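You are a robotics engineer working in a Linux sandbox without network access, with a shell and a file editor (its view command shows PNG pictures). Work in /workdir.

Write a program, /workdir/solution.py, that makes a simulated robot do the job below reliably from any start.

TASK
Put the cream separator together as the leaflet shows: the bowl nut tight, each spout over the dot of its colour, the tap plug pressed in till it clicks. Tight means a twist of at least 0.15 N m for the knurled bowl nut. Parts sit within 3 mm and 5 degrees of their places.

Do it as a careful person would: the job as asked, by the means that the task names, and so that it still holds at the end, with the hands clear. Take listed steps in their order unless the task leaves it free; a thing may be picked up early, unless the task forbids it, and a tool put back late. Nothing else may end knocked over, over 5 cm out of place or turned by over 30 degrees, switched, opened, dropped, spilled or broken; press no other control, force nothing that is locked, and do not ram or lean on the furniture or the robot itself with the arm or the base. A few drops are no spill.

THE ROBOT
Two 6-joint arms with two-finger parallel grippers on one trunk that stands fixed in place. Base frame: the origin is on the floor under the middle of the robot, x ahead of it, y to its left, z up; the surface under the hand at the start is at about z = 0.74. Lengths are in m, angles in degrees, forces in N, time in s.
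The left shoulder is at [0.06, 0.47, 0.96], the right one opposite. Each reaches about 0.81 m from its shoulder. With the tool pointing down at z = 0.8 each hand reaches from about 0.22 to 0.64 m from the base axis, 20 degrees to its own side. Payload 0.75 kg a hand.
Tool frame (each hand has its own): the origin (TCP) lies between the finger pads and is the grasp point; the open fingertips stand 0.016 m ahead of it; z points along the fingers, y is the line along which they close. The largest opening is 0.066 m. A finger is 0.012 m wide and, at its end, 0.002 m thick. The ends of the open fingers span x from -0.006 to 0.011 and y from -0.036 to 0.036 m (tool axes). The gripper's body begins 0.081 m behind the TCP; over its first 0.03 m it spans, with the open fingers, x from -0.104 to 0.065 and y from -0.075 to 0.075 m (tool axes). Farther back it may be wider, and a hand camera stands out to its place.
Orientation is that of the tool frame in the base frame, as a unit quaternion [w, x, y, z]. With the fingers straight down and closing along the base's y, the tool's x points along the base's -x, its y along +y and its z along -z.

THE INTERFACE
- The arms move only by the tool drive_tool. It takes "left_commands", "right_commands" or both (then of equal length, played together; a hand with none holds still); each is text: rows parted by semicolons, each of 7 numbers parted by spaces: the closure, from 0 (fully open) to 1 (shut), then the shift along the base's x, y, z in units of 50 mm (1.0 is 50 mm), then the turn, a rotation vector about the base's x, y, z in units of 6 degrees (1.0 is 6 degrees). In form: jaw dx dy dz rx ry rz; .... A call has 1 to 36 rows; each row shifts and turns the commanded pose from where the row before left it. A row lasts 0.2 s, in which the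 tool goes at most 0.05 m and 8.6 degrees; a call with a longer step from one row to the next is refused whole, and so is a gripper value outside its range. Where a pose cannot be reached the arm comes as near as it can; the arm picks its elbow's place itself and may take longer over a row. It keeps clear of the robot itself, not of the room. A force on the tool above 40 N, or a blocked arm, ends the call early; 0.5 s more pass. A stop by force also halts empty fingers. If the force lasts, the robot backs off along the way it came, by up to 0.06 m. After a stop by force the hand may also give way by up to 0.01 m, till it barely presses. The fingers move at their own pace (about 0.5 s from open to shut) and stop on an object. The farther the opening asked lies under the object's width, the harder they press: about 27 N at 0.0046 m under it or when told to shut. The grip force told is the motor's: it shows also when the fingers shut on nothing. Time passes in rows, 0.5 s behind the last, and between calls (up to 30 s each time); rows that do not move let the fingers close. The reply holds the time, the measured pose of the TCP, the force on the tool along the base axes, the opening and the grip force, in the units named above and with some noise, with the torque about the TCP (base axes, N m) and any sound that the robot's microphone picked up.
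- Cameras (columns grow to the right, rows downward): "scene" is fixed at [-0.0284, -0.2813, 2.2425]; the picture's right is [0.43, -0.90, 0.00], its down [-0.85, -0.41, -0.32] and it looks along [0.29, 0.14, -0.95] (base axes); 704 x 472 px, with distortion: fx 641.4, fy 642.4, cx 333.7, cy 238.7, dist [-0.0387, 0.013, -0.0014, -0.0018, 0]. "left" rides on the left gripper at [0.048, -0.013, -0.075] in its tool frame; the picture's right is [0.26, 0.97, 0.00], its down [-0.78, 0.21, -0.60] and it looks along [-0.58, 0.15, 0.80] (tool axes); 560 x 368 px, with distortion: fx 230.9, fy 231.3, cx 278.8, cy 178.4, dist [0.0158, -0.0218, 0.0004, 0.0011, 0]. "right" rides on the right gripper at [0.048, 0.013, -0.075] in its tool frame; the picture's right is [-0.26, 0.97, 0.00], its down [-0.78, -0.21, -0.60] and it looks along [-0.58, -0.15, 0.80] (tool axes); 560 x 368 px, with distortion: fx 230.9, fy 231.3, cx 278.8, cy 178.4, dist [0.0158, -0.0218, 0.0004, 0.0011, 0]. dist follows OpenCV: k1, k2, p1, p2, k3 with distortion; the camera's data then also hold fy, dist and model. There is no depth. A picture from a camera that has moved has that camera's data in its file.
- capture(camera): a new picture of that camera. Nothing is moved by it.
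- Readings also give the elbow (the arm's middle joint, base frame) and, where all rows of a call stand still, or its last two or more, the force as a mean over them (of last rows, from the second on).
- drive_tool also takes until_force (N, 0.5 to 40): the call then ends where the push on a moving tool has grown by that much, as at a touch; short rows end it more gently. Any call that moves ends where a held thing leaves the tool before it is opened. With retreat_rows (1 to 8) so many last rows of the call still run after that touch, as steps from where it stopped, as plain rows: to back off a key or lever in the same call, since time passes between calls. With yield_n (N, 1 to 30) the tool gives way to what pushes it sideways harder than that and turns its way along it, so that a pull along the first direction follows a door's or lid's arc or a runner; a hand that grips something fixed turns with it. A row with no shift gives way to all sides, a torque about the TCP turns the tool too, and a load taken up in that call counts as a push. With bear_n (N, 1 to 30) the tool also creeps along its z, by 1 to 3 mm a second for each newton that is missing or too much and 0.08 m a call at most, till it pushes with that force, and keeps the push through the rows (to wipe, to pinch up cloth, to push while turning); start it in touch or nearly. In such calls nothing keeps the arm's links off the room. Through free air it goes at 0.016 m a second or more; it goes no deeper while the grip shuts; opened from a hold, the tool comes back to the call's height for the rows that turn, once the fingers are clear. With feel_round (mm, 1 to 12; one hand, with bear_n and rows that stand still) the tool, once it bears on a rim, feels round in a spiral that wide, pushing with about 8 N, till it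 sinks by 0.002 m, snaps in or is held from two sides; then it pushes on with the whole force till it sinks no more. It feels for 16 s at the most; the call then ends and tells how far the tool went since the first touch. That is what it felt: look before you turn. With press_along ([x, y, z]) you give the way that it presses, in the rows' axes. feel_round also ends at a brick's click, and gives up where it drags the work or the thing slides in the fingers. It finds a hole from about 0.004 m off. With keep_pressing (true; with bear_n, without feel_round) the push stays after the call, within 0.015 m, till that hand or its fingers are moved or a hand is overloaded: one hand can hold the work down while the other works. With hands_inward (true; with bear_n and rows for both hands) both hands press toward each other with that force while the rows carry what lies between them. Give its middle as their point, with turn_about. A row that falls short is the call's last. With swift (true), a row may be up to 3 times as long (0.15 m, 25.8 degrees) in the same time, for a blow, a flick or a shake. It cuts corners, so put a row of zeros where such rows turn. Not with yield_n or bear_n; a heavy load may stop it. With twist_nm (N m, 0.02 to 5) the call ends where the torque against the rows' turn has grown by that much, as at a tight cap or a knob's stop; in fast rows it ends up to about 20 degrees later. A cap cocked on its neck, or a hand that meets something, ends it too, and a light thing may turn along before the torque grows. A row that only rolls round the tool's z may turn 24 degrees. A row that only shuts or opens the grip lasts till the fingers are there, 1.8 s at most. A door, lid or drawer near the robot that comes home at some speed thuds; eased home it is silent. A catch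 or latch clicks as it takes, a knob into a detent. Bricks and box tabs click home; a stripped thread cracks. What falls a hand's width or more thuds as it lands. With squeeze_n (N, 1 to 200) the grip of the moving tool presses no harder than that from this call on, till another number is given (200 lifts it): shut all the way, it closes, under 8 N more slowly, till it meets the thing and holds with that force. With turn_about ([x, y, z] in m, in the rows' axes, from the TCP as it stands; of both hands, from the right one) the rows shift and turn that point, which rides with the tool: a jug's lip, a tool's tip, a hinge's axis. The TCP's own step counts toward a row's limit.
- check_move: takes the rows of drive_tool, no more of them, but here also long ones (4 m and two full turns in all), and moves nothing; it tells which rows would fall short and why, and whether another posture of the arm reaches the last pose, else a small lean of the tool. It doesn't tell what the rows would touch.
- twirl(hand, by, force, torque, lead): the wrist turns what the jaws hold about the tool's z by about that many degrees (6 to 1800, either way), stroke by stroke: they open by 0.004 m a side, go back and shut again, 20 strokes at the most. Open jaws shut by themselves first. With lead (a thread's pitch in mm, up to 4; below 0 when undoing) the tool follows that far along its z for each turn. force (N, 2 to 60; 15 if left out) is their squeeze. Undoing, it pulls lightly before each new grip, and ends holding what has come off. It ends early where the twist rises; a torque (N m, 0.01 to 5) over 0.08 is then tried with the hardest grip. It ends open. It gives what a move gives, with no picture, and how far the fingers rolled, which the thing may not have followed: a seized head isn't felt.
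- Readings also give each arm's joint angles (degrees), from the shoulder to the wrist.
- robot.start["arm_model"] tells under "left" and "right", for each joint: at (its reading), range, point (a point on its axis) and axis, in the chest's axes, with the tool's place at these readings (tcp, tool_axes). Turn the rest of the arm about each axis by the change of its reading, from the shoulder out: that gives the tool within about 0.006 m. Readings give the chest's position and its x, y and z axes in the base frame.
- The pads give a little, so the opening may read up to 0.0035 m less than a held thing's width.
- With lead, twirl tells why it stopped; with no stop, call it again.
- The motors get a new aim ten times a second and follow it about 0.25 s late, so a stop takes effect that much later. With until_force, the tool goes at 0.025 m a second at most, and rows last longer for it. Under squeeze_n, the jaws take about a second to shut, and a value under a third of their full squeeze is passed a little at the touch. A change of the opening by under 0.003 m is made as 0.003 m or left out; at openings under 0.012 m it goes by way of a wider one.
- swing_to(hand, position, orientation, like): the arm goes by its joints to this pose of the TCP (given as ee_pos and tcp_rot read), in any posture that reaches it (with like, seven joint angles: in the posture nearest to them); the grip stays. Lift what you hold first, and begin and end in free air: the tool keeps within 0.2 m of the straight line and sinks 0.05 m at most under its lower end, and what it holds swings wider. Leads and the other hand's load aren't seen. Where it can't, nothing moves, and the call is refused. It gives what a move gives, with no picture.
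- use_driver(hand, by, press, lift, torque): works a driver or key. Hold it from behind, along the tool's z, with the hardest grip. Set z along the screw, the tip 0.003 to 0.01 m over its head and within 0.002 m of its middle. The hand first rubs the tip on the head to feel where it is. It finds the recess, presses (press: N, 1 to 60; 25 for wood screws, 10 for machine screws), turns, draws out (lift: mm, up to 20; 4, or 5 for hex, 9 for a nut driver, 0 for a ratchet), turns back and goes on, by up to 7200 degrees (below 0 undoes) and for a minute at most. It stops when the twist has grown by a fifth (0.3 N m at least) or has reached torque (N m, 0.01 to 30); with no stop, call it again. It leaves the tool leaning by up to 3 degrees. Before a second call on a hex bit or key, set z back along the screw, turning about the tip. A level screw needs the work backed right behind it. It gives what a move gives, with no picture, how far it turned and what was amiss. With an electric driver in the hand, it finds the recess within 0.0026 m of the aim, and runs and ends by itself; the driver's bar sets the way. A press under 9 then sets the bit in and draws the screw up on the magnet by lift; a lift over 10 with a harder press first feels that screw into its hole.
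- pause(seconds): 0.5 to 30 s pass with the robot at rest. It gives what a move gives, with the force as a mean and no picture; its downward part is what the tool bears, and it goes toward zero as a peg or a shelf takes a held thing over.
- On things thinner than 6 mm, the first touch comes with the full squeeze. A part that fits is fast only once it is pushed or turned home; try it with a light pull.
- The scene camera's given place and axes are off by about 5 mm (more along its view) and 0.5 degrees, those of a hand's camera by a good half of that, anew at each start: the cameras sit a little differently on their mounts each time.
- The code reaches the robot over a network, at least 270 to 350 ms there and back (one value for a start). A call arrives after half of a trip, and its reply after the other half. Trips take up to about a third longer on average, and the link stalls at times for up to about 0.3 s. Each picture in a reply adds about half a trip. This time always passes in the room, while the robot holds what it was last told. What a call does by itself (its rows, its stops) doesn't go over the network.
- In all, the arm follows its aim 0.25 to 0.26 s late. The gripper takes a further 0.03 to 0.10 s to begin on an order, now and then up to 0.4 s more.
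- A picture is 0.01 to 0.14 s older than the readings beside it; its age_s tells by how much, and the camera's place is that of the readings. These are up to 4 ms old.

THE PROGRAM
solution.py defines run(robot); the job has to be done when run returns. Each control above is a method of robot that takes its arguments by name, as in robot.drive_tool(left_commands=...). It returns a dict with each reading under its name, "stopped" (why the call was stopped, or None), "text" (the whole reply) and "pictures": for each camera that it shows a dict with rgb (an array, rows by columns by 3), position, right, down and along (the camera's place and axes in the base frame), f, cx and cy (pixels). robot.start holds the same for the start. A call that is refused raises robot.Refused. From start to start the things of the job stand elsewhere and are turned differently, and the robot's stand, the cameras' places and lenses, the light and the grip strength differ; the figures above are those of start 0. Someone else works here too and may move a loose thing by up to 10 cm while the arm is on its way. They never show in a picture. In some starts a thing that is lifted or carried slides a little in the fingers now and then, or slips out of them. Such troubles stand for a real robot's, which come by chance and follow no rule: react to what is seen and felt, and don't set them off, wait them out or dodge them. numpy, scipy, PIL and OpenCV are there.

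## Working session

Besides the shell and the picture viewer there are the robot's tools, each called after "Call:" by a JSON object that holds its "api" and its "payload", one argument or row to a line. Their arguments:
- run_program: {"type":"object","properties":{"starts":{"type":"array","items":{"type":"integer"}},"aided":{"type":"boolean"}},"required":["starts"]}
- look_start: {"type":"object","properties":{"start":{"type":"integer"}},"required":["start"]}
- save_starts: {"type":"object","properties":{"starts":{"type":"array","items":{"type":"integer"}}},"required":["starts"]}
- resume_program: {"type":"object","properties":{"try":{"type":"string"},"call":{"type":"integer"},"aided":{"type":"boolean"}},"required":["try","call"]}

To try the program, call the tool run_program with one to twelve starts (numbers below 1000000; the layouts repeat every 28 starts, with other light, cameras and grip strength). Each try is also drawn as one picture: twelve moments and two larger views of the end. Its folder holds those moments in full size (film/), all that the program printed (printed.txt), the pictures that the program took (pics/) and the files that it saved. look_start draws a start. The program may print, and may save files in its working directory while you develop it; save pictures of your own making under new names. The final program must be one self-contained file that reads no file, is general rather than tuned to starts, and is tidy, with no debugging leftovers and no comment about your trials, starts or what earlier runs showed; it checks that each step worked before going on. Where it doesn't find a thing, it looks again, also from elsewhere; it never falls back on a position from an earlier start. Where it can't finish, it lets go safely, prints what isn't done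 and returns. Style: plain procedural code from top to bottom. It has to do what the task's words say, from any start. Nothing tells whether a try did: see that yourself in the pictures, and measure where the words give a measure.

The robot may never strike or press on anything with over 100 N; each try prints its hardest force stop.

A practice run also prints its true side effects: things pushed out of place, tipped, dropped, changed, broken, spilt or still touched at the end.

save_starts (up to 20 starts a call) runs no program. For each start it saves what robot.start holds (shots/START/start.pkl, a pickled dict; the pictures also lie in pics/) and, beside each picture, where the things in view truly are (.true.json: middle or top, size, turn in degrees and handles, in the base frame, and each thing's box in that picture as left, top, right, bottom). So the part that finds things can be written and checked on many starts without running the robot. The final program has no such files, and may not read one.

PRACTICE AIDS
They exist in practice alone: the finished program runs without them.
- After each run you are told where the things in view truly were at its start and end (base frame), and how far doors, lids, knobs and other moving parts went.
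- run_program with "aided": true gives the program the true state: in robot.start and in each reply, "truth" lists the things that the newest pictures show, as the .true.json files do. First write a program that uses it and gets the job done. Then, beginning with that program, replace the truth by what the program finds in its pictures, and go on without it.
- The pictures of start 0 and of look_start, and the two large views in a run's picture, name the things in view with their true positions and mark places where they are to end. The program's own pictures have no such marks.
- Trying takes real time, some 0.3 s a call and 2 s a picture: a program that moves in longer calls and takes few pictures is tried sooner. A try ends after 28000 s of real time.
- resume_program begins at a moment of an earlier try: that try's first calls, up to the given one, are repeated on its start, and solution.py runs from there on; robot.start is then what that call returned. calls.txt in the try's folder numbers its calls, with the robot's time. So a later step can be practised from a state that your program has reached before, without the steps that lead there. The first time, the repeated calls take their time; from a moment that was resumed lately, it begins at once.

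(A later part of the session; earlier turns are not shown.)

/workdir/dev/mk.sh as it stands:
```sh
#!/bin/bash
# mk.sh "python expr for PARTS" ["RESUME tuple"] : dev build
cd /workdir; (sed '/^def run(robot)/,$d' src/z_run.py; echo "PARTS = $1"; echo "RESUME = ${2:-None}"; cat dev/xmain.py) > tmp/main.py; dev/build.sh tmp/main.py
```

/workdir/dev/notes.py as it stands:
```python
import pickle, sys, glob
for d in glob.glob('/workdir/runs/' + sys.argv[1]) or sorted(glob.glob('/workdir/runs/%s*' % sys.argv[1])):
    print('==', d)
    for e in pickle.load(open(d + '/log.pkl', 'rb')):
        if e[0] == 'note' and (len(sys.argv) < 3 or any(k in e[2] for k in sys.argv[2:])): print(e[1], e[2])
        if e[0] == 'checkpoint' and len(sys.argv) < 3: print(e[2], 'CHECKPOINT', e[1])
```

```bash
cd /workdir && cat src/k_handle.py src/n_job.py src/z_run.py
```

```text
# ---------------------------------------------------------------- taking and setting down

def adopt(name, parent):
    believe(name, invert(pose_of(parent)) @ pose_of(name), np.zeros(6), parent)


def holds(hand, grip):
    return 0.3 * grip.width < ARMS[hand]['width'] / MM < grip.width + 3


def sight(hand, name):
    """Measures how the part lies in the hand, and what shows of the machine behind it."""
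    thing, view = THINGS[name], photograph(hand)
    pad = pad_point(thing['grip'])
    before = thing['T']  #dbg
    demand(holds(hand, thing['grip']), 'it has slipped out')
    loosen(name, np.r_[np.full(3, 0.7 * MM), np.full(3, 1 * DEG)], pad)
    fit = fit_pose(view, name)
    if fit is not None and fit['quality'] > 0.9 * thing['clarity'] and fit['surprise'] < 20:
        fit = accept(view, name, fit, 0.35)
    else:
        fit = hunt(view, name, pad, 0.35)
    demand(fit, 'it does not show in the hand')
    thing['clarity'] = fit['quality']
    fits = [track(view, other) for other in tower()]
    note('sight', name, fit['quality'], 'moved', difference(thing['T'], before) / np.repeat([MM, DEG], 3), [f and round(float(f['quality']), 2) for f in fits], 'w', ARMS[hand]['width'] / MM)  #dbg


def missing():
    return [name for name in SEATS if name in THINGS and THINGS[name]['lost']]


def track_lying_plug(view):
    """Measures the plug as it rests on the table or the plate, whichever way round it fits better."""
    centre, axis, trials = footprint('plug')[0], pose_of('plug')[:3, 2], []
    for yaw in np.arctan2(axis[1], axis[0]) + np.array([0, np.pi]):
        T = lying_plug(centre, yaw)
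        for _ in range(2):
            believe('plug', T, loose_spread('plug', 4))
            fit = fit_pose(view, 'plug')
            if fit:
                step = STATE['P'] @ predict(view, 'plug')[1].T @ fit['pull']
                T = nudged(T, step[THINGS['plug']['slot']])
                T = lying_plug(carry(T, 41 * MM * UP), np.arctan2(T[1, 2], T[0, 2]))
        trials.append((fit['quality'] - 0.05 * len(trials) if fit else 0, T))
    note('plug ways', [round(float(t[0]), 2) for t in trials])  #dbg
    believe('plug', max(trials, key=lambda trial: trial[0])[1], loose_spread('plug', 3))
    return track(view, 'plug', 0.36)


def look_at(hand, name):
    """Measures a part that is about to be gripped, or finds it gone."""
    view = photograph(hand)
    track_neighbours(view, name)
    loosen(name, loose_spread(THINGS[name]['kind'], 2))
    before = pose_of(name)  #dbg
    fit = track_lying_plug(view) if name == 'plug' and not mounted(name) else track(view, name)
    note('take look', name, fit and fit['quality'], difference(pose_of(name), before) / np.repeat([MM, DEG], 3))  #dbg
    THINGS[name]['lost'] = not fit
    demand(not missing(), 'a part is no longer where it was')


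def draw_out(hand, rise):
    """Moves what the hand holds sideways, where something overhangs it."""
    T, balls, best = shifted(tool_pose(hand), 6 * MM * UP), moving_balls(hand), (-np.inf, None)
    for slide in [np.zeros(3)] + [size * way[:3, 0] for size in (0.03, 0.06) for way in TURNS[::2]]:
        parts = np.linspace(0.2, 1, 5)[:, None]
        poses = [shifted(T, shift) for shift in np.r_[parts * slide, slide + parts * rise * UP]]
        if all(within_limits(readings_for(hand, pose)) for pose in poses):
            merit = np.minimum(gaps(poses, balls), 4 * MM).sum() - 0.08 * np.linalg.norm(slide)
            best = max(best, (merit, slide), key=lambda choice: choice[0])
    if np.any(best[1]):
        note('draw out', best[1] / MM)  #dbg
        glide(hand, T, 0.006)
        glide(hand, shifted(T, best[1]), 0.006)


def take(name, plan):
    """Looks at a part from near by, grips it and lifts it."""
    hand, grip, thing = plan['hand'], plan['grip'], THINGS[name]
    pad, T = pad_point(grip), pose_of(name) @ plan['pick']
    loose = not mounted(name)
    rise = 0.05 if loose else (SEATS[name].clear - SEATS[name].home) * MM
    ARMS[hand]['jaw'] = 1 - grip.opening * MM / OPENING
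    make_way(hand, [backed(T, 0.055), T, shifted(T, rise * UP)])
    travel(hand, backed(T, 0.055))
    look_at(hand, name)
    glide(hand, backed(pose_of(name) @ plan['pick'], 0.025))
    look_at(hand, name)
    T = pose_of(name) @ plan['pick']
    settle(hand, backed(T, 0.025), pad, 2.5 * MM, 4 * MM)
    glide(hand, T, 0.008)
    settle(hand, T, pad, 1.3 * MM, 1.3 * MM)
    amiss = carry(T, pad) - carry(tool_pose(hand), pad)  #dbg
    set_jaw(hand, 0)
    note('closed', amiss / MM, 'after', (carry(T, pad) - carry(tool_pose(hand), pad)) / MM, 'width', ARMS[hand]['width'] / MM, ARMS[hand]['squeeze'])  #dbg
    thing.update(grip=grip, clarity=np.inf, origin=pose_of(name) if loose else thing['origin'])
    adopt(name, hand)
    demand(holds(hand, grip), 'the grip missed it')
    gripped = carry(plan['pick'], pad)
    place = carry(thing['T'], gripped) * [1, 0, 1]
    if name == 'plug':
        axis = thing['T'][:3, 2]
        swing = np.cross(axis, [0, -np.sign(axis[1]), 0])
        thing['T'][:3, :3] = turn(swing / (np.linalg.norm(swing) + 1e-9) * np.arcsin(abs(axis[1]))) @ thing['T'][:3, :3]
    thing['T'][:3, 3] = place - thing['T'][:3, :3] @ gripped
    if name in DOTS:
        loosen_turn(name, 4 * DEG, pad)
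    if name == 'plug' and loose:
        draw_out(hand, rise)
    glide(hand, shifted(tool_pose(hand), rise * UP), 0.01)


def tool_for(name, goal, place):
    """The tool's pose that brings the held part to a goal, about as planned."""
    in_hand = THINGS[name]['T']
    M = place[:3, :3] @ in_hand[:3, :3]
    yaw = 0 if name in DOTS else np.arctan2(M[1, 0] - M[0, 1], M[0, 0] + M[1, 1])
    return goal @ frame(R=about_z(yaw)) @ invert(in_hand)


def sink(hand, T):
    """Goes down slowly to a pose, making up for any sideways error first."""
    level = shifted(T, (tool_pose(hand)[2, 3] - T[2, 3]) * UP)
    move(hand, line(hand, level)[-1:] + line(hand, T, 0.004, level), free=False)


def way_off(T, grip):
    return shifted(T, 0.045 * UP) if grip.radius else backed(T, 0.05)


def let_go(name, parent):
    hand, grip = THINGS[name]['parent'], THINGS[name]['grip']
    adopt(name, parent)
    set_jaw(hand, grip.release * MM)
    glide(hand, way_off(tool_pose(hand), grip), 0.01)


def put(name, plan):
    """Brings the held part over the machine and lowers it. Where it meets an edge, it goes up and is aimed afresh."""
    hand, grip, seat = plan['hand'], plan['grip'], SEATS[name]
    watcher = other_hand(hand)
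    over = lambda height: tool_for(name, seat_of(name, height), plan['place'])
    sight(hand, name)
    make_way(hand, [over(seat.clear + 6)])
    travel(hand, over(seat.clear + 6))
    sight(hand, name)
    face_seat(watcher, name, [over(height) for height in np.linspace(seat.release, seat.clear, 5)] + [way_off(over(seat.release), grip)])
    watch(watcher, name)
    if seat.clear - seat.entry > 25:
        glide(hand, over(seat.clear))
    first = max(seat.entry - 4, seat.release)
    for attempt in range(10):
        glide(hand, over(seat.entry + 4), 0.008)
        if attempt % 3 == 0:
            sight(hand, name)
        watch(watcher, name)
        for height in np.linspace(first, seat.release, int(np.ceil((first - seat.release) / 12)) + 1):
            sink(hand, over(height))
            note('down to', height - seat.home, difference(pose_of(name), seat_of(name))[:3] / MM, STATE['reply'][hand + '_contact_force'])  #dbg
            if misfit(name)[1] + seat.home > height + 2.5:
                break
        demand(holds(hand, grip), 'it has slipped out')
        loosen(name, np.r_[np.full(3, 0.4 * MM), np.full(3, 0.7 * DEG)], pad_point(grip))
        watch(watcher, name)
        off, above, tilt, turned = misfit(name)
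        if above + seat.home < seat.release + 2.5 and off < seat.slack and tilt < 3 and abs(turned) < 2 + attempt:
            return
    raise RuntimeError('it does not go in')


def clicked():
    return 'snap' in STATE['heard'] or 'click' in STATE['heard']


def press_plug(hand):
    """Presses the held plug straight down, harder by steps, till it clicks."""
    q, head, shift = ARMS[hand]['q'], carry(pose_of('plug'), 0.074 * UP), np.zeros(3)
    for force in range(5, 41, 4):
        if clicked():
            break
        reply = press(hand, q, head, force, shift)
        astray = (carry(pose_of('plug'), 0.074 * UP) - head) * [1, 1, 0]
        shift -= 0.5 * astray
        note('press', force, misfit('plug'), astray / MM, reply[hand + '_contact_force'], reply['stopped'], STATE['heard'])  #dbg
        if reply['stopped']:
            break
    relax(hand)


def set_down(name, goal, place):
    """Sets the held part down on the table."""
    hand = THINGS[name]['parent']
    over = lambda height: tool_for(name, shifted(goal, height * UP), place)
    make_way(hand, [over(0.05), over(0)])
    travel(hand, over(0.05))
    track_neighbours(photograph(hand))
    glide(hand, over(8 * MM))
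    sink(hand, over(0))
    relax(hand)
    let_go(name, None)
    believe(name, goal, loose_spread(THINGS[name]['kind'], 3))


def put_back(name):
    """Takes the held part up and back to where it came from."""
    thing = THINGS[name]
    hand, off = thing['parent'], pose_of(name)[:3, 3] - seat_of(name, SEATS[name].clear + 6)[:3, 3]
    if np.hypot(*off[:2]) < 0.03 and off[2] < 0:
        glide(hand, shifted(tool_pose(hand), -off[2] * UP), 0.008)
    places = [way @ invert(thing['T']) for way in (TURNS[:1] if name in DOTS else TURNS)]
    costs = visit_costs(hand, [name], [thing['origin'] @ place for place in places], 0.05, thing['grip'].release * MM)
    set_down(name, thing['origin'], places[costs.argmin()])


def foreseen(name, plan, *arguments):
    """Makes a plan for a part as things will stand when all that goes before it is home."""
    earlier = list(SEATS)[:list(SEATS).index(name)]
    waiting = {other: THINGS[other]['T'] for other in earlier if known(other) and not mounted(other)}
    for other in waiting:
        THINGS[other]['T'] = seat_of(other)
    holds = plan(name, *arguments)
    for other, T in waiting.items():
        THINGS[other]['T'] = T
    return holds


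def homing(name):
    """The holds that can bring a part home."""
    seat = SEATS[name]
    return placing(name, all_holds(THINGS[name]['kind']), seat_of(name, seat.release), (seat.clear - seat.release) * MM)


def free_spots(name):
    """Empty places on the table, first those that both hands reach best."""
    spots = table_grid(0.02).reshape(-1, 3)
    spots = spots[(np.abs(spots - pose_of('stand')[:3, 3] - [0.03, 0, 0]) < [0.19, 0.4, 1]).all(1)]
    radius = 0.055 if name == 'plug' else 0.125 if name in DOTS else footprint(name)[1] + 0.02
    angles = np.arange(16) * np.pi / 8
    probes = np.concatenate([np.c_[r * np.cos(angles), r * np.sin(angles), np.full(16, z), np.zeros(16)]
                             for r in (0.1 * radius, 0.55 * radius, radius) for z in (0.006, 0.03, 0.06)])
    spots = spots[gaps([frame(spot) for spot in spots], probes, [name]) > 5.5 * MM]
    chosen = []
    for spot in sorted(spots, key=lambda spot: max(np.linalg.norm(spot - shoulder(hand)) for hand in SIDE)):
        if all(np.linalg.norm(spot - other) > 0.055 for other in chosen):
            chosen.append(spot)
    return chosen


def plan_relay(name, homeward, limit):
    """A move to a place on the table from which a part goes home more easily, if there is one."""
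    kind, best = THINGS[name]['kind'], None
    goals = [THINGS[name]['origin']] if kind in RACK_LEVEL and 'origin' in THINGS[name] else []
    for spot, yaw in itertools.product(free_spots(name), np.arange(6) * np.pi / 3 if name == 'plug' or name in DOTS else [0]):
        goals.append(lying_plug(spot, yaw) if name == 'plug' else frame(spot, about_z(yaw)))
    picks = picking(name, all_holds(kind), pose_of(name))
    for goal in goals if picks else ():
        onward = foreseen(name, picking, homeward, goal, limit - picks[0]['cost'] / 2 - 0.5)
        moves = onward and placing(name, picks, goal, 0.05, 2 * (limit - onward[0]['cost']))
        if moves:
            best, limit = dict(moves[0], goal=goal), onward[0]['cost'] + moves[0]['cost'] / 2
            best['onward'] = onward[0]['cost'], onward[0]['hand'][0], onward[0]['tilt']  #dbg
    return best


def bring_within_reach(name):
    """Moves a part to another place on the table if it is hard to bring home from where it lies."""
    homeward = foreseen(name, homing)
    direct = min((hold['cost'] for hold in foreseen(name, picking, homeward, pose_of(name))), default=np.inf)
    plan = homeward and direct > homeward[0]['cost'] + 4 and plan_relay(name, homeward, direct - 1)
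    if plan:
        note('relay', name, plan['hand'], plan['tilt'], plan['grip'].height, plan['cost'], plan['onward'], plan['goal'][:3, 3] / MM)  #dbg
        take(name, plan)
        THINGS[name]['origin'] = plan['goal']
        sight(plan['hand'], name)
        set_down(name, plan['goal'], plan['place'])


# ---------------------------------------------------------------- the job

def find_missing():
    for name in missing():
        demand(search(name), 'the %s is nowhere to be seen' % name)


def fit_part(name):
    """One try at bringing a part home from where it is."""
    if THINGS[name]['parent'] == 'stand':
        inspect(name, SIDE)
        if clicked() if name == 'plug' else is_home(name):
            return demand(is_home(name), 'it does not sit right')
    find_missing()
    if not mounted(name):
        bring_within_reach(name)
    plans = picking(name, homing(name), pose_of(name))
    demand(plans, 'no hand can bring it home')
    plan = plans[0]
    note('plan', name, plan['hand'], int(plan['tilt']), plan['cost'])  #dbg
    take(name, plan)
    STATE['heard'] = ''
    put(name, plan)
    if name == 'plug':
        press_plug(plan['hand'])
    let_go(name, 'stand')
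    inspect(name, (other_hand(plan['hand']), plan['hand']))
    demand(is_home(name), 'it does not sit right')
    demand(name != 'plug' or clicked(), 'it does not click')
    if name == 'hood':
        for inner in DISCS + ['top disc', 'ring']:
            if mounted(inner):
                del THINGS[inner]


def lay_out_plug():
    """The cups will be in the way later, so a plug that lies badly is moved before they go on."""
    find_missing()
    bring_within_reach('plug')


def draw_back(hand):
    """Opens an empty hand a little and takes it out of any tight place."""
    if arm_room(hand, [ARMS[hand]['q']])[0] < 15 * MM or ARMS[hand]['jaw'] == 1:
        set_jaw(hand, max(ARMS[hand]['width'] + 0.012, 0.02))
        T = tool_pose(hand)
        ways = [line(hand, goal, 0.008) for goal in (backed(T, 0.06), shifted(T, 0.06 * UP))]
        move(hand, max(filter(None, ways), key=lambda way: np.minimum(arm_room(hand, way), 10 * MM).mean(), default=None))


def free_hands():
    """Empties the hands after a try that went wrong."""
    for hand in SIDE:
        relax(hand)
    for hand in sorted(SIDE, key=lambda hand: -tool_pose(hand)[2, 3]):
        name = held_by(hand)
        if name and holds(hand, THINGS[name]['grip']):
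            put_back(name)
            continue
        if name:
            over_machine = np.linalg.norm((pose_of(name) - pose_of('stand'))[:2, 3]) < 0.04
            adopt(name, 'stand' if over_machine else None)
            THINGS[name]['lost'] = True
        draw_back(hand)


def persist(step, *names):
    """Does a step; where that goes wrong, it frees the hands and tries again."""
    for attempt in range(6):
        try:
            if attempt:
                free_hands()
            return step(*names)
        except Exception as error:
            trouble = error
            import traceback; note('TROUBLE', step.__name__, names, str(error), '' if isinstance(error, RuntimeError) else traceback.format_exc()); print(step.__name__, *names, error)  #dbg
            photograph('left'); photograph('right')  #dbg
    raise trouble


def steps():
    """The job in the leaflet's order: what each step is to achieve, the step and its part."""
    for name in SEATS:
        if name == 'blue spout':
            yield 'bring the plug within reach', lay_out_plug, ()
        yield 'fit the ' + name, fit_part, (name,)
        if name == 'nut':
            yield 'tighten the nut', tighten, ()
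        if name in ('blue spout', 'yellow spout', 'chamber', 'tank', 'plug'):
            yield 'set the spouts over their dots', set_spouts, ()


def run(robot):
    start_up(robot)
    to_do = [('find the parts', survey, ())] + list(steps())
    try:
        while to_do:
            _, step, names = to_do[0]
            persist(step, *names)
            to_do.pop(0)
    except Exception as trouble:
        print('Stopped: %s. Not done: %s.' % (trouble, ', '.join(dict.fromkeys(aim for aim, _, _ in to_do))))
    for clear_away, arguments in (free_hands, ()), (park, ('right',)), (park, ('left',)):
        try:
            clear_away(*arguments)
        except Exception as trouble:
            print('The hands may not be clear: %s.' % trouble)
```

```bash
cd /workdir && dev/mk.sh "['blue spout','yellow spout','chamber','float','tank','plug']" && cat src/h_plan.py src/l_check.py
```

```text
# ---------------------------------------------------------------- choosing grips

# Where a part is held (radius, height) and how far along the pads; the opening to come with, to hold and to let go, in mm;
# and how far the fingers may lean from the part's axis, in degrees. A part's later grips are makeshifts.
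Grip = collections.namedtuple('Grip', 'radius height along opening width release tilts', defaults=[range(0, 66, 5)])
DISC_GRIPS = [Grip(0, 1.5, 10, 66, 59, 66), Grip(0, 1.5, 14.5, 66, 59, 66, range(0, 26, 5))]
GRIPS = {'base': [Grip(0, 52, 4, 46, 15.6, 30)], 'ring': [Grip(32.4, 6.5, 11.5, 17, 5.3, 12.8)],
         'disc': DISC_GRIPS, 'top disc': DISC_GRIPS, 'hood': [Grip(0, 62, 10, 58, 32.4, 46)], 'nut': [Grip(0, 8, 11, 52, 28.4, 42)],
         'blue spout': [Grip(48.9, 54, 11, 26, 6.2, 28)], 'yellow spout': [Grip(48.9, 41, -2.5, 26, 6.2, 28)],
         'chamber': [Grip(48.9, 45, -2.5, 26, 6.2, 28)], 'float': [Grip(0, 21, 10, 34, 13.8, 26, range(0, 41, 5)), Grip(0, 21, 10, 34, 13.8, 26, (45, 50, 55))],
         'tank': [Grip(78.1, 77, -4.5, 24, 3.8, 26)],
         'plug': [Grip(0, 73, 9, 40, 23.4, 37, range(30, 151, 10)), Grip(0, 43, 12, 36, 10.1, 24, range(50, 151, 10)),
                  Grip(0, 16, 13, 36, 15.2, 27, range(40, 151, 10))]}
PAD_X = 3.3 * MM
TURNS = [frame(R=about_z(angle)) for angle in np.arange(0, 360, 15) * DEG]


def pad_point(grip):
    return np.array([PAD_X, 0, grip.along * MM])


def grip_pose(grip, tilt, side=1):
    """The tool's pose in a part's frame."""
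    R = leaning(0, tilt * DEG)
    return frame(np.array([0, side * grip.radius, grip.height]) * MM - R @ pad_point(grip), R)


def backed(T, distance):
    return shifted(T, -distance * T[:3, 2])


def posture_cost(q):
    if not within_limits(q):
        return np.inf
    stretch = (0.29 / np.sin((q[2] - ELBOW_BEND) / 2)) ** 2
    q = q / DEG
    return stretch + (max(35 - q[4], 0) / 20) ** 2 + (q[3] / 130) ** 4 + (q[5] / 150) ** 4 + (q[4] / 125) ** 8


def visit_costs(hand, skip, poses, rise, width):
    """How awkward it is to come to each pose along the fingers and to go up from it."""
    costs, stops, forearms = np.zeros(len(poses)), [], []
    for index, T in enumerate(poses):
        joints = []
        for stop in (T, backed(T, 0.05), shifted(T, rise * UP)):
            if costs[index] < np.inf:
                joints.append(readings_for(hand, stop) if T[2, 2] < 0.2 else None)
                costs[index] = max(costs[index], posture_cost(joints[-1]))
        if costs[index] < np.inf:
            stops += [T, backed(T, 0.02), backed(T, 0.05), shifted(T, rise / 2 * UP), shifted(T, rise * UP)]
            forearms.append(forearm_pose(hand, joints[0]))
    if stops:
        room = gaps(stops, hand_balls(width), skip).reshape(len(forearms), -1).min(1)
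        room = np.minimum(room, gaps(forearms, FOREARM_BALLS, skip) - 10 * MM)
        costs[costs < np.inf] += np.where(room > -2 * MM, 2 * np.exp(-np.maximum(room, -0.01) / (4 * MM)), np.inf)
    return costs


def all_holds(kind):
    """Every way of holding a part, each with the tool's poses all round the part's axis."""
    holds = []
    for (rank, grip), hand in itertools.product(enumerate(GRIPS[kind]), SIDE):
        for tilt, sign, side in itertools.product(grip.tilts, (1, -1), (1, -1) if grip.radius else (1,)):
            extra = 1.5 * rank + (0 if kind == 'plug' else ((sign * tilt - 25) / 35) ** 2)
            holds.append({'hand': hand, 'grip': grip, 'poses': [way @ grip_pose(grip, sign * tilt, side) for way in TURNS],
                          'costs': np.full(len(TURNS), extra), 'cost': extra})
            holds[-1]['tilt'] = sign * tilt  #dbg
    return holds


def with_costs(name, hold, role, poses, costs):
    """Adds a visit to a hold. A round part can be picked and placed from different sides, a spout cannot."""
    if name not in DOTS:
        return dict(hold, cost=hold['cost'] + costs.min(), **{role: poses[costs.argmin()]})
    costs = hold['costs'] + costs
    return dict(hold, costs=costs, cost=costs.min(), pick=poses[costs.argmin()], place=poses[costs.argmin()])


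def picking(name, holds, start, limit=np.inf):
    """Those holds that can take a part from a pose. The plug's shaft swings round between the shutting jaws."""
    able = []
    for hold in (hold for hold in holds if hold['cost'] < limit):
        grip = hold['grip']
        skews = np.array([0, -20, 20, -40, 40, -55, 55] if name == 'plug' and grip.height < 60 else [0])
        swings = [frame(grip.height * MM * UP, turn(skew * DEG * start[2, :3])) @ frame(-grip.height * MM * UP) for skew in skews]
        poses = [swing @ T for swing in swings for T in hold['poses']]
        costs = visit_costs(hold['hand'], [] if len(skews) > 1 else [name], [start @ T for T in poses],
                            0.005 if name == 'plug' else 0.05, grip.opening * MM)
        able.append(with_costs(name, hold, 'pick', poses, costs + np.repeat(skews / 35, len(TURNS)) ** 2))
    return sorted((hold for hold in able if hold['cost'] < limit), key=lambda hold: hold['cost'])


def placing(name, holds, goal, rise, limit=np.inf):
    """Those holds that can bring a part down to a goal from so high, the best first."""
    able = [with_costs(name, hold, 'place', hold['poses'],
                       visit_costs(hold['hand'], [name], [goal @ T for T in hold['poses']], rise, hold['grip'].release * MM))
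            for hold in holds if hold['cost'] < limit]
    return sorted((hold for hold in able if hold['cost'] < limit), key=lambda hold: hold['cost'])


# ---------------------------------------------------------------- checking and setting right

FORK = 0.04


def is_home(name):
    off, above, tilt, _ = misfit(name)
    limits = {'ring': (2.3, 1.4, 2.3), 'float': (2.8, 4, 5), 'plug': (5, 3, 5)}.get(name, (2.8, 2, 3))
    return mounted(name) and (np.abs([off, above, tilt]) < limits).all()


def inspect(name, hands):
    """Measures a part that has been let go on the machine, from both sides where there is any doubt."""
    believe(name, invert(pose_of('stand')) @ seat_of(name), spread_of(1.5, 1.5, 1.5, 4 if name in DOTS else 0), 'stand')
    loosen_cups()
    seen = False
    for hand in hands:
        face_seat(hand, name)
        view = view_machine(hand, name)
        fit = track(view, name) or hunt(view, name, THINGS[name]['T'][:3, 3])
        seen = seen or fit is not None
        note('inspect', hand[0], name, fit and fit['quality'], view['fits'], misfit(name))  #dbg
        if seen and is_home(name):
            break
    THINGS[name]['lost'] = not seen


def pipe_shows(fit):
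    return fit is not None and len(fit['outlying']) > 14 and fit['outlying'].mean() > 0.5


def see_pipe(hand, name):
    """Measures a spout's turn in one picture, helped by its colour where it has swung far."""
    view, thing = view_machine(hand, name), THINGS[name]
    start = thing['T']
    loosen(name, spread_of(0, 0, 0, 3))
    swung, sureness = pipe_yaw(view, name, pose_of(name), 100)
    for yaw in [swung, 0] if sureness > 0.55 else [0]:
        thing['T'] = start @ frame(R=about_z(yaw))
        fit = fit_pose(view, name)
        note('pipe', hand[0], name, yaw / DEG, float(sureness), fit and (round(float(fit['quality']), 2), len(fit['outlying']), round(float(fit['outlying'].sum()), 1)))  #dbg
        if pipe_shows(fit) and accept(view, name, fit, 0.4):
            note('turned', name, misfit(name))  #dbg
            return True
    return False


def measure_spout(name):
    """How many degrees a spout is off its dot. It is looked at first from the side that it points to."""
    hands = sorted(SIDE, key=lambda hand: -SIDE[hand] * DOTS[name][1])
    for hand, reach in itertools.product(hands, (None, 0.03, 0.11)):
        if reach:
            middle = carry(pose_of(name), [0.06, 0, 0.03])
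            take_post(hand, middle, reach, lambda view: pipe_merit(view, name))
        if (reach or pipe_merit(blank_view(hand, ARMS[hand]['q'], ARMS[hand]['width']), name) > 4.7) and see_pipe(hand, name):
            return misfit(name)[3]
    raise RuntimeError('the pipe of the %s does not show' % name)


def orbit(hand, axis, grip, start, end, drop=0.0, pace=8 * DEG, **options):
    """Leads a grip round an upright axis from one angle to another."""
    parts = eased(int(abs(end - start) / pace) + 2)
    path = [readings_for(hand, axis @ frame(-part * drop * UP, about_z(start + part * (end - start))) @ grip) for part in parts]
    demand(all(q is not None for q in path), 'the arm cannot reach there')
    return follow(hand, path, **options)


def turn_spout(name):
    """Straddles a spout's pipe with open fingers and pushes it toward its dot with one of them."""
    axis, turned, best = seat_of(name), misfit(name)[3] * DEG, (np.inf,)
    for hand, tilt, aside, step in itertools.product(SIDE, range(0, 81, 10), np.array([0, -25, 25]) * DEG, (40 * DEG, 15 * DEG)):
        R = leaning(np.pi + aside, tilt * DEG)
        fork = frame(carry(SHAPES[name][1]['place'], 0.104 * UP) - R @ [PAD_X, 0, 8 * MM], R)
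        play = np.sign(turned) * (FORK / 2 * np.cos(aside) - 9 * MM * abs(np.sin(aside)) - 7 * MM) / 0.11
        end = turned - np.clip(turned, -step, step)
        poses = [axis @ frame(R=about_z(yaw)) @ fork for yaw in np.linspace(turned, end - play, 3)]
        cost = visit_costs(hand, [name], poses, 0.005, FORK + 8 * MM).max() + abs(aside) / (15 * DEG) + abs(end) / (10 * DEG)
        best = min(best, (cost, hand, fork, end, play), key=lambda choice: choice[0])
    demand(best[0] < np.inf, 'no hand reaches the pipe of the ' + name)
    _, hand, fork, end, play = best
    T = axis @ frame(R=about_z(turned)) @ fork
    note('turn spout', name, hand, turned / DEG, end / DEG, play / DEG, best[0])  #dbg
    ARMS[hand]['jaw'] = 1 - FORK / OPENING
    make_way(hand, [backed(T, 0.045), T, axis @ frame(R=about_z(end - play)) @ fork])
    travel(hand, backed(T, 0.045))
    see_pipe(hand, name)
    axis, turned = seat_of(name), misfit(name)[3] * DEG
    glide(hand, axis @ frame(R=about_z(turned)) @ fork, 0.008)
    reply = orbit(hand, axis, fork, turned, end - play, 2 * MM, 2 * DEG, free=False)
    demand(not reply['stopped'], reply['stopped'])
    set_jaw(hand, FORK + 8 * MM)
    THINGS[name]['T'] = THINGS[name]['T'] @ frame(R=about_z(end - turned))
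    loosen_cups()
    glide(hand, backed(tool_pose(hand), 0.045), 0.01)


def set_spouts():
    """Turns the spouts that are on the machine over their dots, the lower one first."""
    for attempt in range(8):
        astray = [name for name in DOTS if mounted(name) and abs(measure_spout(name)) > 3 + 0.1 * attempt]
        if not astray:
            return
        turn_spout(astray[0])
    raise RuntimeError('a spout stays off its dot')
```

Call:
{"api": "run_program", "payload": {
  "starts": [2,3,6,10,24,27],
  "aided": true
}}

```text
start 2: the program ran to its end; ended at 436 s after 211 calls; force stops 0; side effects: none; picture: runs/023_start2/film.png
truly, at the start (base frame, m): bowl base middle [0.6, 0.119, 0.783], turned -73.0 degrees; sealing ring middle [0.286, 0.348, 0.76], turned -83.0 degrees; cone disc middle [0.298, 0.259, 0.772], turned -83.0 degrees; cone disc middle [0.309, 0.17, 0.772], turned -83.0 degrees; cone disc middle [0.32, 0.08, 0.772], turned -83.0 degrees; cone disc middle [0.376, 0.359, 0.772], turned -83.0 degrees; cone disc middle [0.387, 0.27, 0.772], turned -83.0 degrees; cone disc middle [0.398, 0.181, 0.772], turned -83.0 degrees; brass top disc middle [0.41, 0.092, 0.777], turned -83.0 degrees; bowl hood middle [0.553, 0.427, 0.773], turned -7.0 degrees; skim milk spout middle [0.353, -0.213, 0.769], turned -18.0 degrees; cream spout middle [0.289, -0.394, 0.761], turned -91.0 degrees; float chamber middle [0.692, -0.189, 0.763], turned 146.0 degrees; milk float middle [0.407, 0.471, 0.753], turned -121.0 degrees; milk tank middle [0.557, -0.503, 0.78], turned 143.0 degrees; knurled bowl nut middle [0.582, 0.221, 0.746], turned 167.0 degrees
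truly, at the end (base frame, m): bowl base middle [0.6, 0.119, 0.783], turned -73.0 degrees; sealing ring middle [0.286, 0.348, 0.76], turned -83.0 degrees; cone disc middle [0.298, 0.259, 0.772], turned -83.0 degrees; cone disc middle [0.309, 0.17, 0.772], turned -83.0 degrees; cone disc middle [0.32, 0.08, 0.772], turned -83.0 degrees; cone disc middle [0.376, 0.359, 0.772], turned -83.0 degrees; cone disc middle [0.398, 0.181, 0.772], turned -83.0 degrees; brass top disc middle [0.41, 0.092, 0.777], turned -83.0 degrees; bowl hood middle [0.553, 0.427, 0.773], turned -7.0 degrees; skim milk spout middle [0.437, -0.024, 0.858], turned 124.0 degrees; cream spout middle [0.435, -0.069, 0.9], turned -131.0 degrees; float chamber middle [0.453, -0.052, 0.941], turned 167.0 degrees; milk tank middle [0.449, -0.061, 0.995], turned -107.0 degrees; knurled bowl nut middle [0.582, 0.221, 0.746], turned 167.0 degrees; tap plug middle [0.448, -0.063, 1.007], turned -143.0 degrees; draining board middle [0.348, 0.22, 0.763], turned -83.0 degrees
fit_part plug it does not sit right
fit_part plug it does not sit right
fit_part plug it does not sit right
fit_part plug it does not sit right
fit_part plug it does not sit right
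fit_part plug it does not sit right

    raise trouble
  File "solution.py", line 2249, in persist
    return step(*names)
  File "solution.py", line 2189, in fit_part
    return demand(is_home(name), 'it does not sit right')
  File "solution.py", line 179, in demand
    raise RuntimeError(trouble)
RuntimeError: it does not sit right

start 3: the program ran to its end; ended at 369 s after 169 calls; force stops 0; side effects: none; picture: runs/023_start3/film.png
truly, at the start (base frame, m): bowl base middle [0.504, 0.04, 0.783], turned 14.0 degrees; sealing ring middle [0.304, 0.325, 0.76], turned -92.0 degrees; cone disc middle [0.301, 0.235, 0.772], turned -92.0 degrees; cone disc middle [0.297, 0.146, 0.772], turned -92.0 degrees; cone disc middle [0.294, 0.056, 0.772], turned -92.0 degrees; cone disc middle [0.394, 0.322, 0.772], turned -92.0 degrees; cone disc middle [0.391, 0.232, 0.772], turned -92.0 degrees; cone disc middle [0.387, 0.142, 0.772], turned -92.0 degrees; brass top disc middle [0.384, 0.052, 0.777], turned -92.0 degrees; bowl hood middle [0.516, 0.172, 0.773], turned -8.0 degrees; skim milk spout middle [0.331, -0.268, 0.769], turned -15.0 degrees; cream spout middle [0.273, -0.475, 0.761], turned -113.0 degrees; float chamber middle [0.576, -0.302, 0.763], turned -47.0 degrees; milk float middle [0.519, 0.269, 0.753], turned 5.0 degrees; milk tank middle [0.513, -0.475, 0.78], turned 2.0 degrees; knurled bowl nut middle [0.469, 0.368, 0.746], turned 89.0 degrees
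truly, at the end (base frame, m): bowl base middle [0.504, 0.04, 0.783], turned 14.0 degrees; sealing ring middle [0.304, 0.325, 0.76], turned -92.0 degrees; cone disc middle [0.301, 0.235, 0.772], turned -92.0 degrees; cone disc middle [0.297, 0.146, 0.772], turned -92.0 degrees; cone disc middle [0.294, 0.056, 0.772], turned -92.0 degrees; cone disc middle [0.394, 0.322, 0.772], turned -92.0 degrees; cone disc middle [0.391, 0.232, 0.772], turned -92.0 degrees; cone disc middle [0.387, 0.142, 0.772], turned -92.0 degrees; brass top disc middle [0.384, 0.052, 0.777], turned -92.0 degrees; bowl hood middle [0.516, 0.172, 0.773], turned -8.0 degrees; skim milk spout middle [0.382, -0.079, 0.858], turned 138.0 degrees; cream spout middle [0.39, -0.129, 0.9], turned -119.0 degrees; float chamber middle [0.411, -0.096, 0.941], turned -26.0 degrees; milk float middle [0.519, 0.269, 0.753], turned 5.0 degrees; milk tank middle [0.513, -0.475, 0.78], turned 2.0 degrees; knurled bowl nut middle [0.469, 0.368, 0.746], turned 89.0 degrees
fit_part chamber it does not sit right
fit_part chamber a part is no longer where it was
fit_part chamber a part is no longer where it was
fit_part chamber a part is no longer where it was
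fit_part chamber a part is no longer where it was
fit_part chamber a part is no longer where it was
^^^^^^^^^^
  File "solution.py", line 1740, in look_at
    demand(not missing(), 'a part is no longer where it was')
    ~~~~~~^^^^^^^^^^^^^^^^^^^^^^^^^^^^^^^^^^^^^^^^^^^^^^^^^^^
  File "solution.py", line 179, in demand
    raise RuntimeError(trouble)
RuntimeError: a part is no longer where it was

start 6: the program ran to its end; ended at 1121 s after 603 calls; force stops 0; side effects: none; picture: runs/023_start6/film.png
truly, at the start (base frame, m): bowl base middle [0.5, 0.087, 0.783], turned 22.0 degrees; sealing ring middle [0.282, 0.358, 0.76], turned -90.0 degrees; cone disc middle [0.283, 0.268, 0.772], turned -90.0 degrees; cone disc middle [0.284, 0.178, 0.772], turned -90.0 degrees; cone disc middle [0.284, 0.088, 0.772], turned -90.0 degrees; cone disc middle [0.372, 0.359, 0.772], turned -90.0 degrees; cone disc middle [0.373, 0.269, 0.772], turned -90.0 degrees; cone disc middle [0.374, 0.179, 0.772], turned -90.0 degrees; brass top disc middle [0.374, 0.089, 0.777], turned -90.0 degrees; bowl hood middle [0.562, 0.235, 0.773], turned -83.0 degrees; skim milk spout middle [0.356, -0.206, 0.769], turned 5.0 degrees; cream spout middle [0.279, -0.408, 0.761], turned -76.0 degrees; float chamber middle [0.625, -0.203, 0.763], turned 1.0 degrees; milk float middle [0.453, 0.506, 0.753], turned -143.0 degrees; milk tank middle [0.529, -0.426, 0.78], turned -69.0 degrees; knurled bowl nut middle [0.488, 0.221, 0.746], turned 2.0 degrees
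truly, at the end (base frame, m): bowl base middle [0.5, 0.087, 0.783], turned 22.0 degrees; sealing ring middle [0.282, 0.358, 0.76], turned -90.0 degrees; cone disc middle [0.283, 0.268, 0.772], turned -90.0 degrees; cone disc middle [0.284, 0.178, 0.772], turned -90.0 degrees; cone disc middle [0.284, 0.088, 0.772], turned -90.0 degrees; cone disc middle [0.372, 0.359, 0.772], turned -90.0 degrees; cone disc middle [0.373, 0.269, 0.772], turned -90.0 degrees; cone disc middle [0.374, 0.179, 0.772], turned -90.0 degrees; brass top disc middle [0.374, 0.089, 0.777], turned -90.0 degrees; bowl hood middle [0.562, 0.235, 0.773], turned -83.0 degrees; skim milk spout middle [0.385, -0.024, 0.858], turned 129.0 degrees; cream spout middle [0.39, -0.077, 0.9], turned -117.0 degrees; float chamber middle [0.405, -0.05, 0.936], turned 29.0 degrees; milk tank middle [0.405, -0.049, 0.991], turned -91.0 degrees; knurled bowl nut middle [0.488, 0.221, 0.746], turned 2.0 degrees; tap plug middle [0.405, -0.049, 1.004], turned -125.0 degrees
set_spouts a spout stays off its dot
set_spouts a spout stays off its dot
set_spouts a spout stays off its dot
set_spouts a spout stays off its dot
set_spouts a spout stays off its dot
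set_spouts a spout stays off its dot
mes)
    ~~~~~~~^^^^^^^^^^^^^^
  File "solution.py", line 2254, in persist
    raise trouble
  File "solution.py", line 2249, in persist
    return step(*names)
  File "solution.py", line 2062, in set_spouts
    raise RuntimeError('a spout stays off its dot')
RuntimeError: a spout stays off its dot

start 10: the program ran to its end; ended at 500 s after 225 calls; force stops 0; side effects: none; picture: runs/023_start10/film.png
truly, at the start (base frame, m): bowl base middle [0.539, 0.072, 0.783], turned -109.0 degrees; sealing ring middle [0.278, 0.357, 0.76], turned -94.0 degrees; cone disc middle [0.272, 0.267, 0.772], turned -94.0 degrees; cone disc middle [0.267, 0.177, 0.772], turned -94.0 degrees; cone disc middle [0.261, 0.087, 0.772], turned -94.0 degrees; cone disc middle [0.368, 0.351, 0.772], turned -94.0 degrees; cone disc middle [0.362, 0.261, 0.772], turned -94.0 degrees; cone disc middle [0.357, 0.172, 0.772], turned -94.0 degrees; brass top disc middle [0.351, 0.082, 0.777], turned -94.0 degrees; bowl hood middle [0.482, 0.22, 0.773], turned -103.0 degrees; skim milk spout middle [0.339, -0.26, 0.769], turned 9.0 degrees; cream spout middle [0.314, -0.451, 0.761], turned -127.0 degrees; float chamber middle [0.566, -0.297, 0.763], turned -33.0 degrees; milk float middle [0.505, 0.343, 0.753], turned -166.0 degrees; milk tank middle [0.537, -0.529, 0.78], turned -21.0 degrees; knurled bowl nut middle [0.562, 0.169, 0.746], turned -26.0 degrees
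truly, at the end (base frame, m): bowl base middle [0.539, 0.072, 0.783], turned -109.0 degrees; sealing ring middle [0.278, 0.357, 0.76], turned -94.0 degrees; cone disc middle [0.272, 0.267, 0.772], turned -94.0 degrees; cone disc middle [0.267, 0.177, 0.772], turned -94.0 degrees; cone disc middle [0.261, 0.087, 0.772], turned -94.0 degrees; cone disc middle [0.368, 0.351, 0.772], turned -94.0 degrees; cone disc middle [0.362, 0.261, 0.772], turned -94.0 degrees; cone disc middle [0.357, 0.172, 0.772], turned -94.0 degrees; brass top disc middle [0.351, 0.082, 0.777], turned -94.0 degrees; bowl hood middle [0.482, 0.22, 0.773], turned -103.0 degrees; skim milk spout middle [0.387, -0.075, 0.858], turned 125.0 degrees; cream spout middle [0.387, -0.128, 0.9], turned -125.0 degrees; float chamber middle [0.405, -0.102, 0.936], turned -12.0 degrees; milk tank middle [0.405, -0.102, 0.991], turned -37.0 degrees; knurled bowl nut middle [0.562, 0.169, 0.746], turned -26.0 degrees; tap plug middle [0.495, -0.392, 0.75], turned 27.0 degrees
fit_part yellow spout stopped in row 7 (right hand): the held thing left the tool; the commanded pose is now the measured one
fit_part plug there is no clear way
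fit_part plug there is no clear way
fit_part plug there is no clear way
fit_part plug there is no clear way
fit_part plug there is no clear way
fit_part plug there is no clear way
)
    ~~~~~~^^^^^^^^^^^^^^^^^^^^^^^^
  File "solution.py", line 1299, in travel
    demand(lacking < 20 * MM, 'there is no clear way')
    ~~~~~~^^^^^^^^^^^^^^^^^^^^^^^^^^^^^^^^^^^^^^^^^^^^
  File "solution.py", line 179, in demand
    raise RuntimeError(trouble)
RuntimeError: there is no clear way

start 24: the program ran to its end; ended at 711 s after 303 calls; force stops 0; side effects: none; picture: runs/023_start24/film.png
truly, at the start (base frame, m): bowl base middle [0.507, -0.008, 0.783], turned -121.0 degrees; sealing ring middle [0.26, 0.273, 0.76], turned -91.0 degrees; cone disc middle [0.259, 0.183, 0.772], turned -91.0 degrees; cone disc middle [0.257, 0.093, 0.772], turned -91.0 degrees; cone disc middle [0.255, 0.003, 0.772], turned -91.0 degrees; cone disc middle [0.35, 0.271, 0.772], turned -91.0 degrees; cone disc middle [0.348, 0.181, 0.772], turned -91.0 degrees; cone disc middle [0.347, 0.091, 0.772], turned -91.0 degrees; brass top disc middle [0.345, 0.001, 0.777], turned -91.0 degrees; bowl hood middle [0.443, 0.099, 0.773], turned -92.0 degrees; skim milk spout middle [0.281, -0.318, 0.769], turned -15.0 degrees; cream spout middle [0.286, -0.534, 0.761], turned -107.0 degrees; float chamber middle [0.58, -0.284, 0.763], turned -65.0 degrees; milk float middle [0.531, 0.194, 0.753], turned -82.0 degrees; milk tank middle [0.499, -0.57, 0.78], turned -36.0 degrees; knurled bowl nut middle [0.457, 0.227, 0.746], turned -112.0 degrees
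truly, at the end (base frame, m): 
fit_part float it does not sit right
fit_part float the float is nowhere to be seen
fit_part float the float is nowhere to be seen
fit_part float the float is nowhere to be seen
fit_part float the float is nowhere to be seen
fit_part float the float is nowhere to be seen
^^
  File "solution.py", line 2181, in find_missing
    demand(search(name), 'the %s is nowhere to be seen' % name)
    ~~~~~~^^^^^^^^^^^^^^^^^^^^^^^^^^^^^^^^^^^^^^^^^^^^^^^^^^^^^
  File "solution.py", line 179, in demand
    raise RuntimeError(trouble)
RuntimeError: the float is nowhere to be seen

start 27: the program ran to its end; ended at 374 s after 152 calls; force stops 0; side effects: none; picture: runs/023_start27/film.png
truly, at the start (base frame, m): bowl base middle [0.472, 0.028, 0.783], turned -88.0 degrees; sealing ring middle [0.227, 0.258, 0.76], turned -87.0 degrees; cone disc middle [0.233, 0.168, 0.772], turned -87.0 degrees; cone disc middle [0.238, 0.079, 0.772], turned -87.0 degrees; cone disc middle [0.244, -0.011, 0.772], turned -87.0 degrees; cone disc middle [0.317, 0.264, 0.772], turned -87.0 degrees; cone disc middle [0.323, 0.174, 0.772], turned -87.0 degrees; cone disc middle [0.328, 0.084, 0.772], turned -87.0 degrees; brass top disc middle [0.333, -0.006, 0.777], turned -87.0 degrees; bowl hood middle [0.446, 0.165, 0.773], turned 74.0 degrees; skim milk spout middle [0.362, -0.288, 0.769], turned -167.0 degrees; cream spout middle [0.262, -0.496, 0.761], turned 74.0 degrees; float chamber middle [0.548, -0.336, 0.763], turned -133.0 degrees; milk float middle [0.445, 0.358, 0.753], turned 75.0 degrees; milk tank middle [0.527, -0.538, 0.78], turned -108.0 degrees; knurled bowl nut middle [0.497, 0.259, 0.746], turned -17.0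 degrees
truly, at the end (base frame, m): bowl base middle [0.472, 0.028, 0.783], turned -88.0 degrees; sealing ring middle [0.227, 0.258, 0.76], turned -87.0 degrees; cone disc middle [0.233, 0.168, 0.772], turned -87.0 degrees; cone disc middle [0.238, 0.079, 0.772], turned -87.0 degrees; cone disc middle [0.244, -0.011, 0.772], turned -87.0 degrees; cone disc middle [0.317, 0.264, 0.772], turned -87.0 degrees; cone disc middle [0.323, 0.174, 0.772], turned -87.0 degrees; cone disc middle [0.328, 0.084, 0.772], turned -87.0 degrees; brass top disc middle [0.333, -0.006, 0.777], turned -87.0 degrees; bowl hood middle [0.446, 0.165, 0.773], turned 74.0 degrees; skim milk spout middle [0.386, -0.124, 0.858], turned 127.0 degrees; cream spout middle [0.387, -0.176, 0.9], turned -124.0 degrees; float chamber middle [0.405, -0.15, 0.936], turned -129.0 degrees; milk float middle [0.445, 0.358, 0.753], turned 75.0 degrees; milk tank middle [0.527, -0.538, 0.78], turned -108.0 degrees; knurled bowl nut middle [0.497, 0.259, 0.746], turned -17.0 degrees
fit_part float no hand can bring it home
fit_part float no hand can bring it home
fit_part float no hand can bring it home
fit_part float no hand can bring it home
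fit_part float no hand can bring it home
fit_part float no hand can bring it home
 line 2249, in persist
    return step(*names)
  File "solution.py", line 2194, in fit_part
    demand(plans, 'no hand can bring it home')
    ~~~~~~^^^^^^^^^^^^^^^^^^^^^^^^^^^^^^^^^^^^
  File "solution.py", line 179, in demand
    raise RuntimeError(trouble)
RuntimeError: no hand can bring it home
```

```bash
cd /workdir; cat dev/n.sh; cat dev/spins.py | head -40; python dev/spins.py 023_start2 023_start3 023_start6 023_start10 023_start24 023_start27 | cut -c1-200 | head -50
```

```text
#!/bin/bash
# n.sh RUN [from_call to_call] : notes without the survey
python /workdir/dev/notes.py $1 | grep -v '^[0-9]* find ' | awk -v a=${2:-0} -v b=${3:-99999} '$1=="=="||($1>=a&&$1<=b)' | sed 's/np.float64//g; s/  */ /g; s/\[ /[/g' | cut -c1-${W:-190}
import pickle, sys, glob
import numpy as np
for d in sorted(sum([glob.glob('/workdir/runs/%s*' % r) for r in sys.argv[1:]], [])):
    try: L = pickle.load(open(d + '/log.pkl', 'rb'))
    except Exception as e: continue
    print('==', d); last = {}; notes = []; lastcall = 0
    for e in L:
        if e[0] == 'note': notes.append(e[2][:22])
        if e[0] != 'picture' or len(e) < 6 or not e[4]: continue
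        things = e[4]['things'] if isinstance(e[4], dict) else e[4]
        now = {k: t for t in things for k, n in (('B', 'skim'), ('Y', 'cream spout'), ('C', 'chamber'), ('T', 'tank')) if n in t['name'] and 'plug' not in t['name']}
        homes = {'B': .829, 'Y': .879, 'C': .913, 'T': .951}
        out = []
        for k, t in now.items():
            on = abs(t['foot_top_z'][0] - homes[k]) < 0.0025
            if k in last and last[k][0]:
                dy = (t['yaw'] - last[k][1] + 180) % 360 - 180
                if abs(dy) > 1.5 or not on: out.append('%s %d>%d%s' % (k, last[k][1], t['yaw'], '' if on else ' OFF z%.3f tilt%d' % (t['foot_top_z'][0], t['tilt'])))
            last[k] = on, t['yaw']
        if out: print('  c%d-%d' % (lastcall, e[5]), '; '.join(out), '|', ' '.join('%s%d' % (k, v[1]) for k, v in last.items() if v[0]), '|', notes[-1:])
        lastcall = e[5]
== /workdir/runs/023_start10
  c114-119 Y -130>-125 | B125 Y-125 | ['turned yellow spout [ ']
  c185-188 C -14>-12 | B125 Y-125 C-12 T-37 | ['watch l tank 0.77 [Non']
== /workdir/runs/023_start2
  c166-173 B 126>124; Y -127>-131 OFF z0.862 tilt10; C 170>167 OFF z0.907 tilt10; T -107>-107 OFF z0.940 tilt10 | B124 | ['post left 2 7']
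== /workdir/runs/023_start24
  c98-103 Y -129>-126 | B125 Y-126 | ['turned yellow spout [ ']
  c121-123 B 125>118; Y -126>-134 | B118 Y-134 | ['watch l chamber 0.62 [']
  c133-138 B 118>122; Y -134>-130; C -26>-22 | B122 Y-130 C-22 | ['turned blue spout [ 1.']
== /workdir/runs/023_start24
  c98-103 Y -129>-126 | B125 Y-126 | ['turned yellow spout [ ']
  c121-123 B 125>118; Y -126>-134 | B118 Y-134 | ['watch l chamber 0.62 [']
  c133-138 B 118>122; Y -134>-130; C -26>-22 | B122 Y-130 C-22 | ['turned blue spout [ 1.']
== /workdir/runs/023_start27
  c96-101 Y -122>-124 | B127 Y-124 | ['turned yellow spout [0']
== /workdir/runs/023_start27
  c96-101 Y -122>-124 | B127 Y-124 | ['turned yellow spout [0']
== /workdir/runs/023_start3
  c54-59 B 128>126 | B126 | ['turned blue spout [1.1']
  c101-103 B 126>138; Y -126>-119 | B138 Y-119 C-25 | ['down to 4.00 [0.7 1.6 ']
  c103-105 C -25>-25 OFF z0.919 tilt6 | B138 Y-119 | ['watch l chamber None [']
  c107-109 C -26>-25 OFF z0.916 tilt6 | B138 Y-119 | ['watch l chamber None [']
  c111-114 C -25>-26 OFF z0.903 tilt14 | B138 Y-119 | ['watch l chamber None [']
== /workdir/runs/023_start6
  c84-86 Y -130>-127 OFF z0.888 tilt1 | B125 | ['watch l yellow spout 0']
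  c183-190 B 125>146; Y -127>-102; C 24>44; T -85>-77 | B146 Y-102 C44 T-77 | ['press 13 [ 6.6 -1.7  2']
  c197-202 B 146>129; Y -102>-117; C 44>29; T -77>-91 | B129 Y-117 C29 T-91 | ['turned blue spout [ 0.']
```

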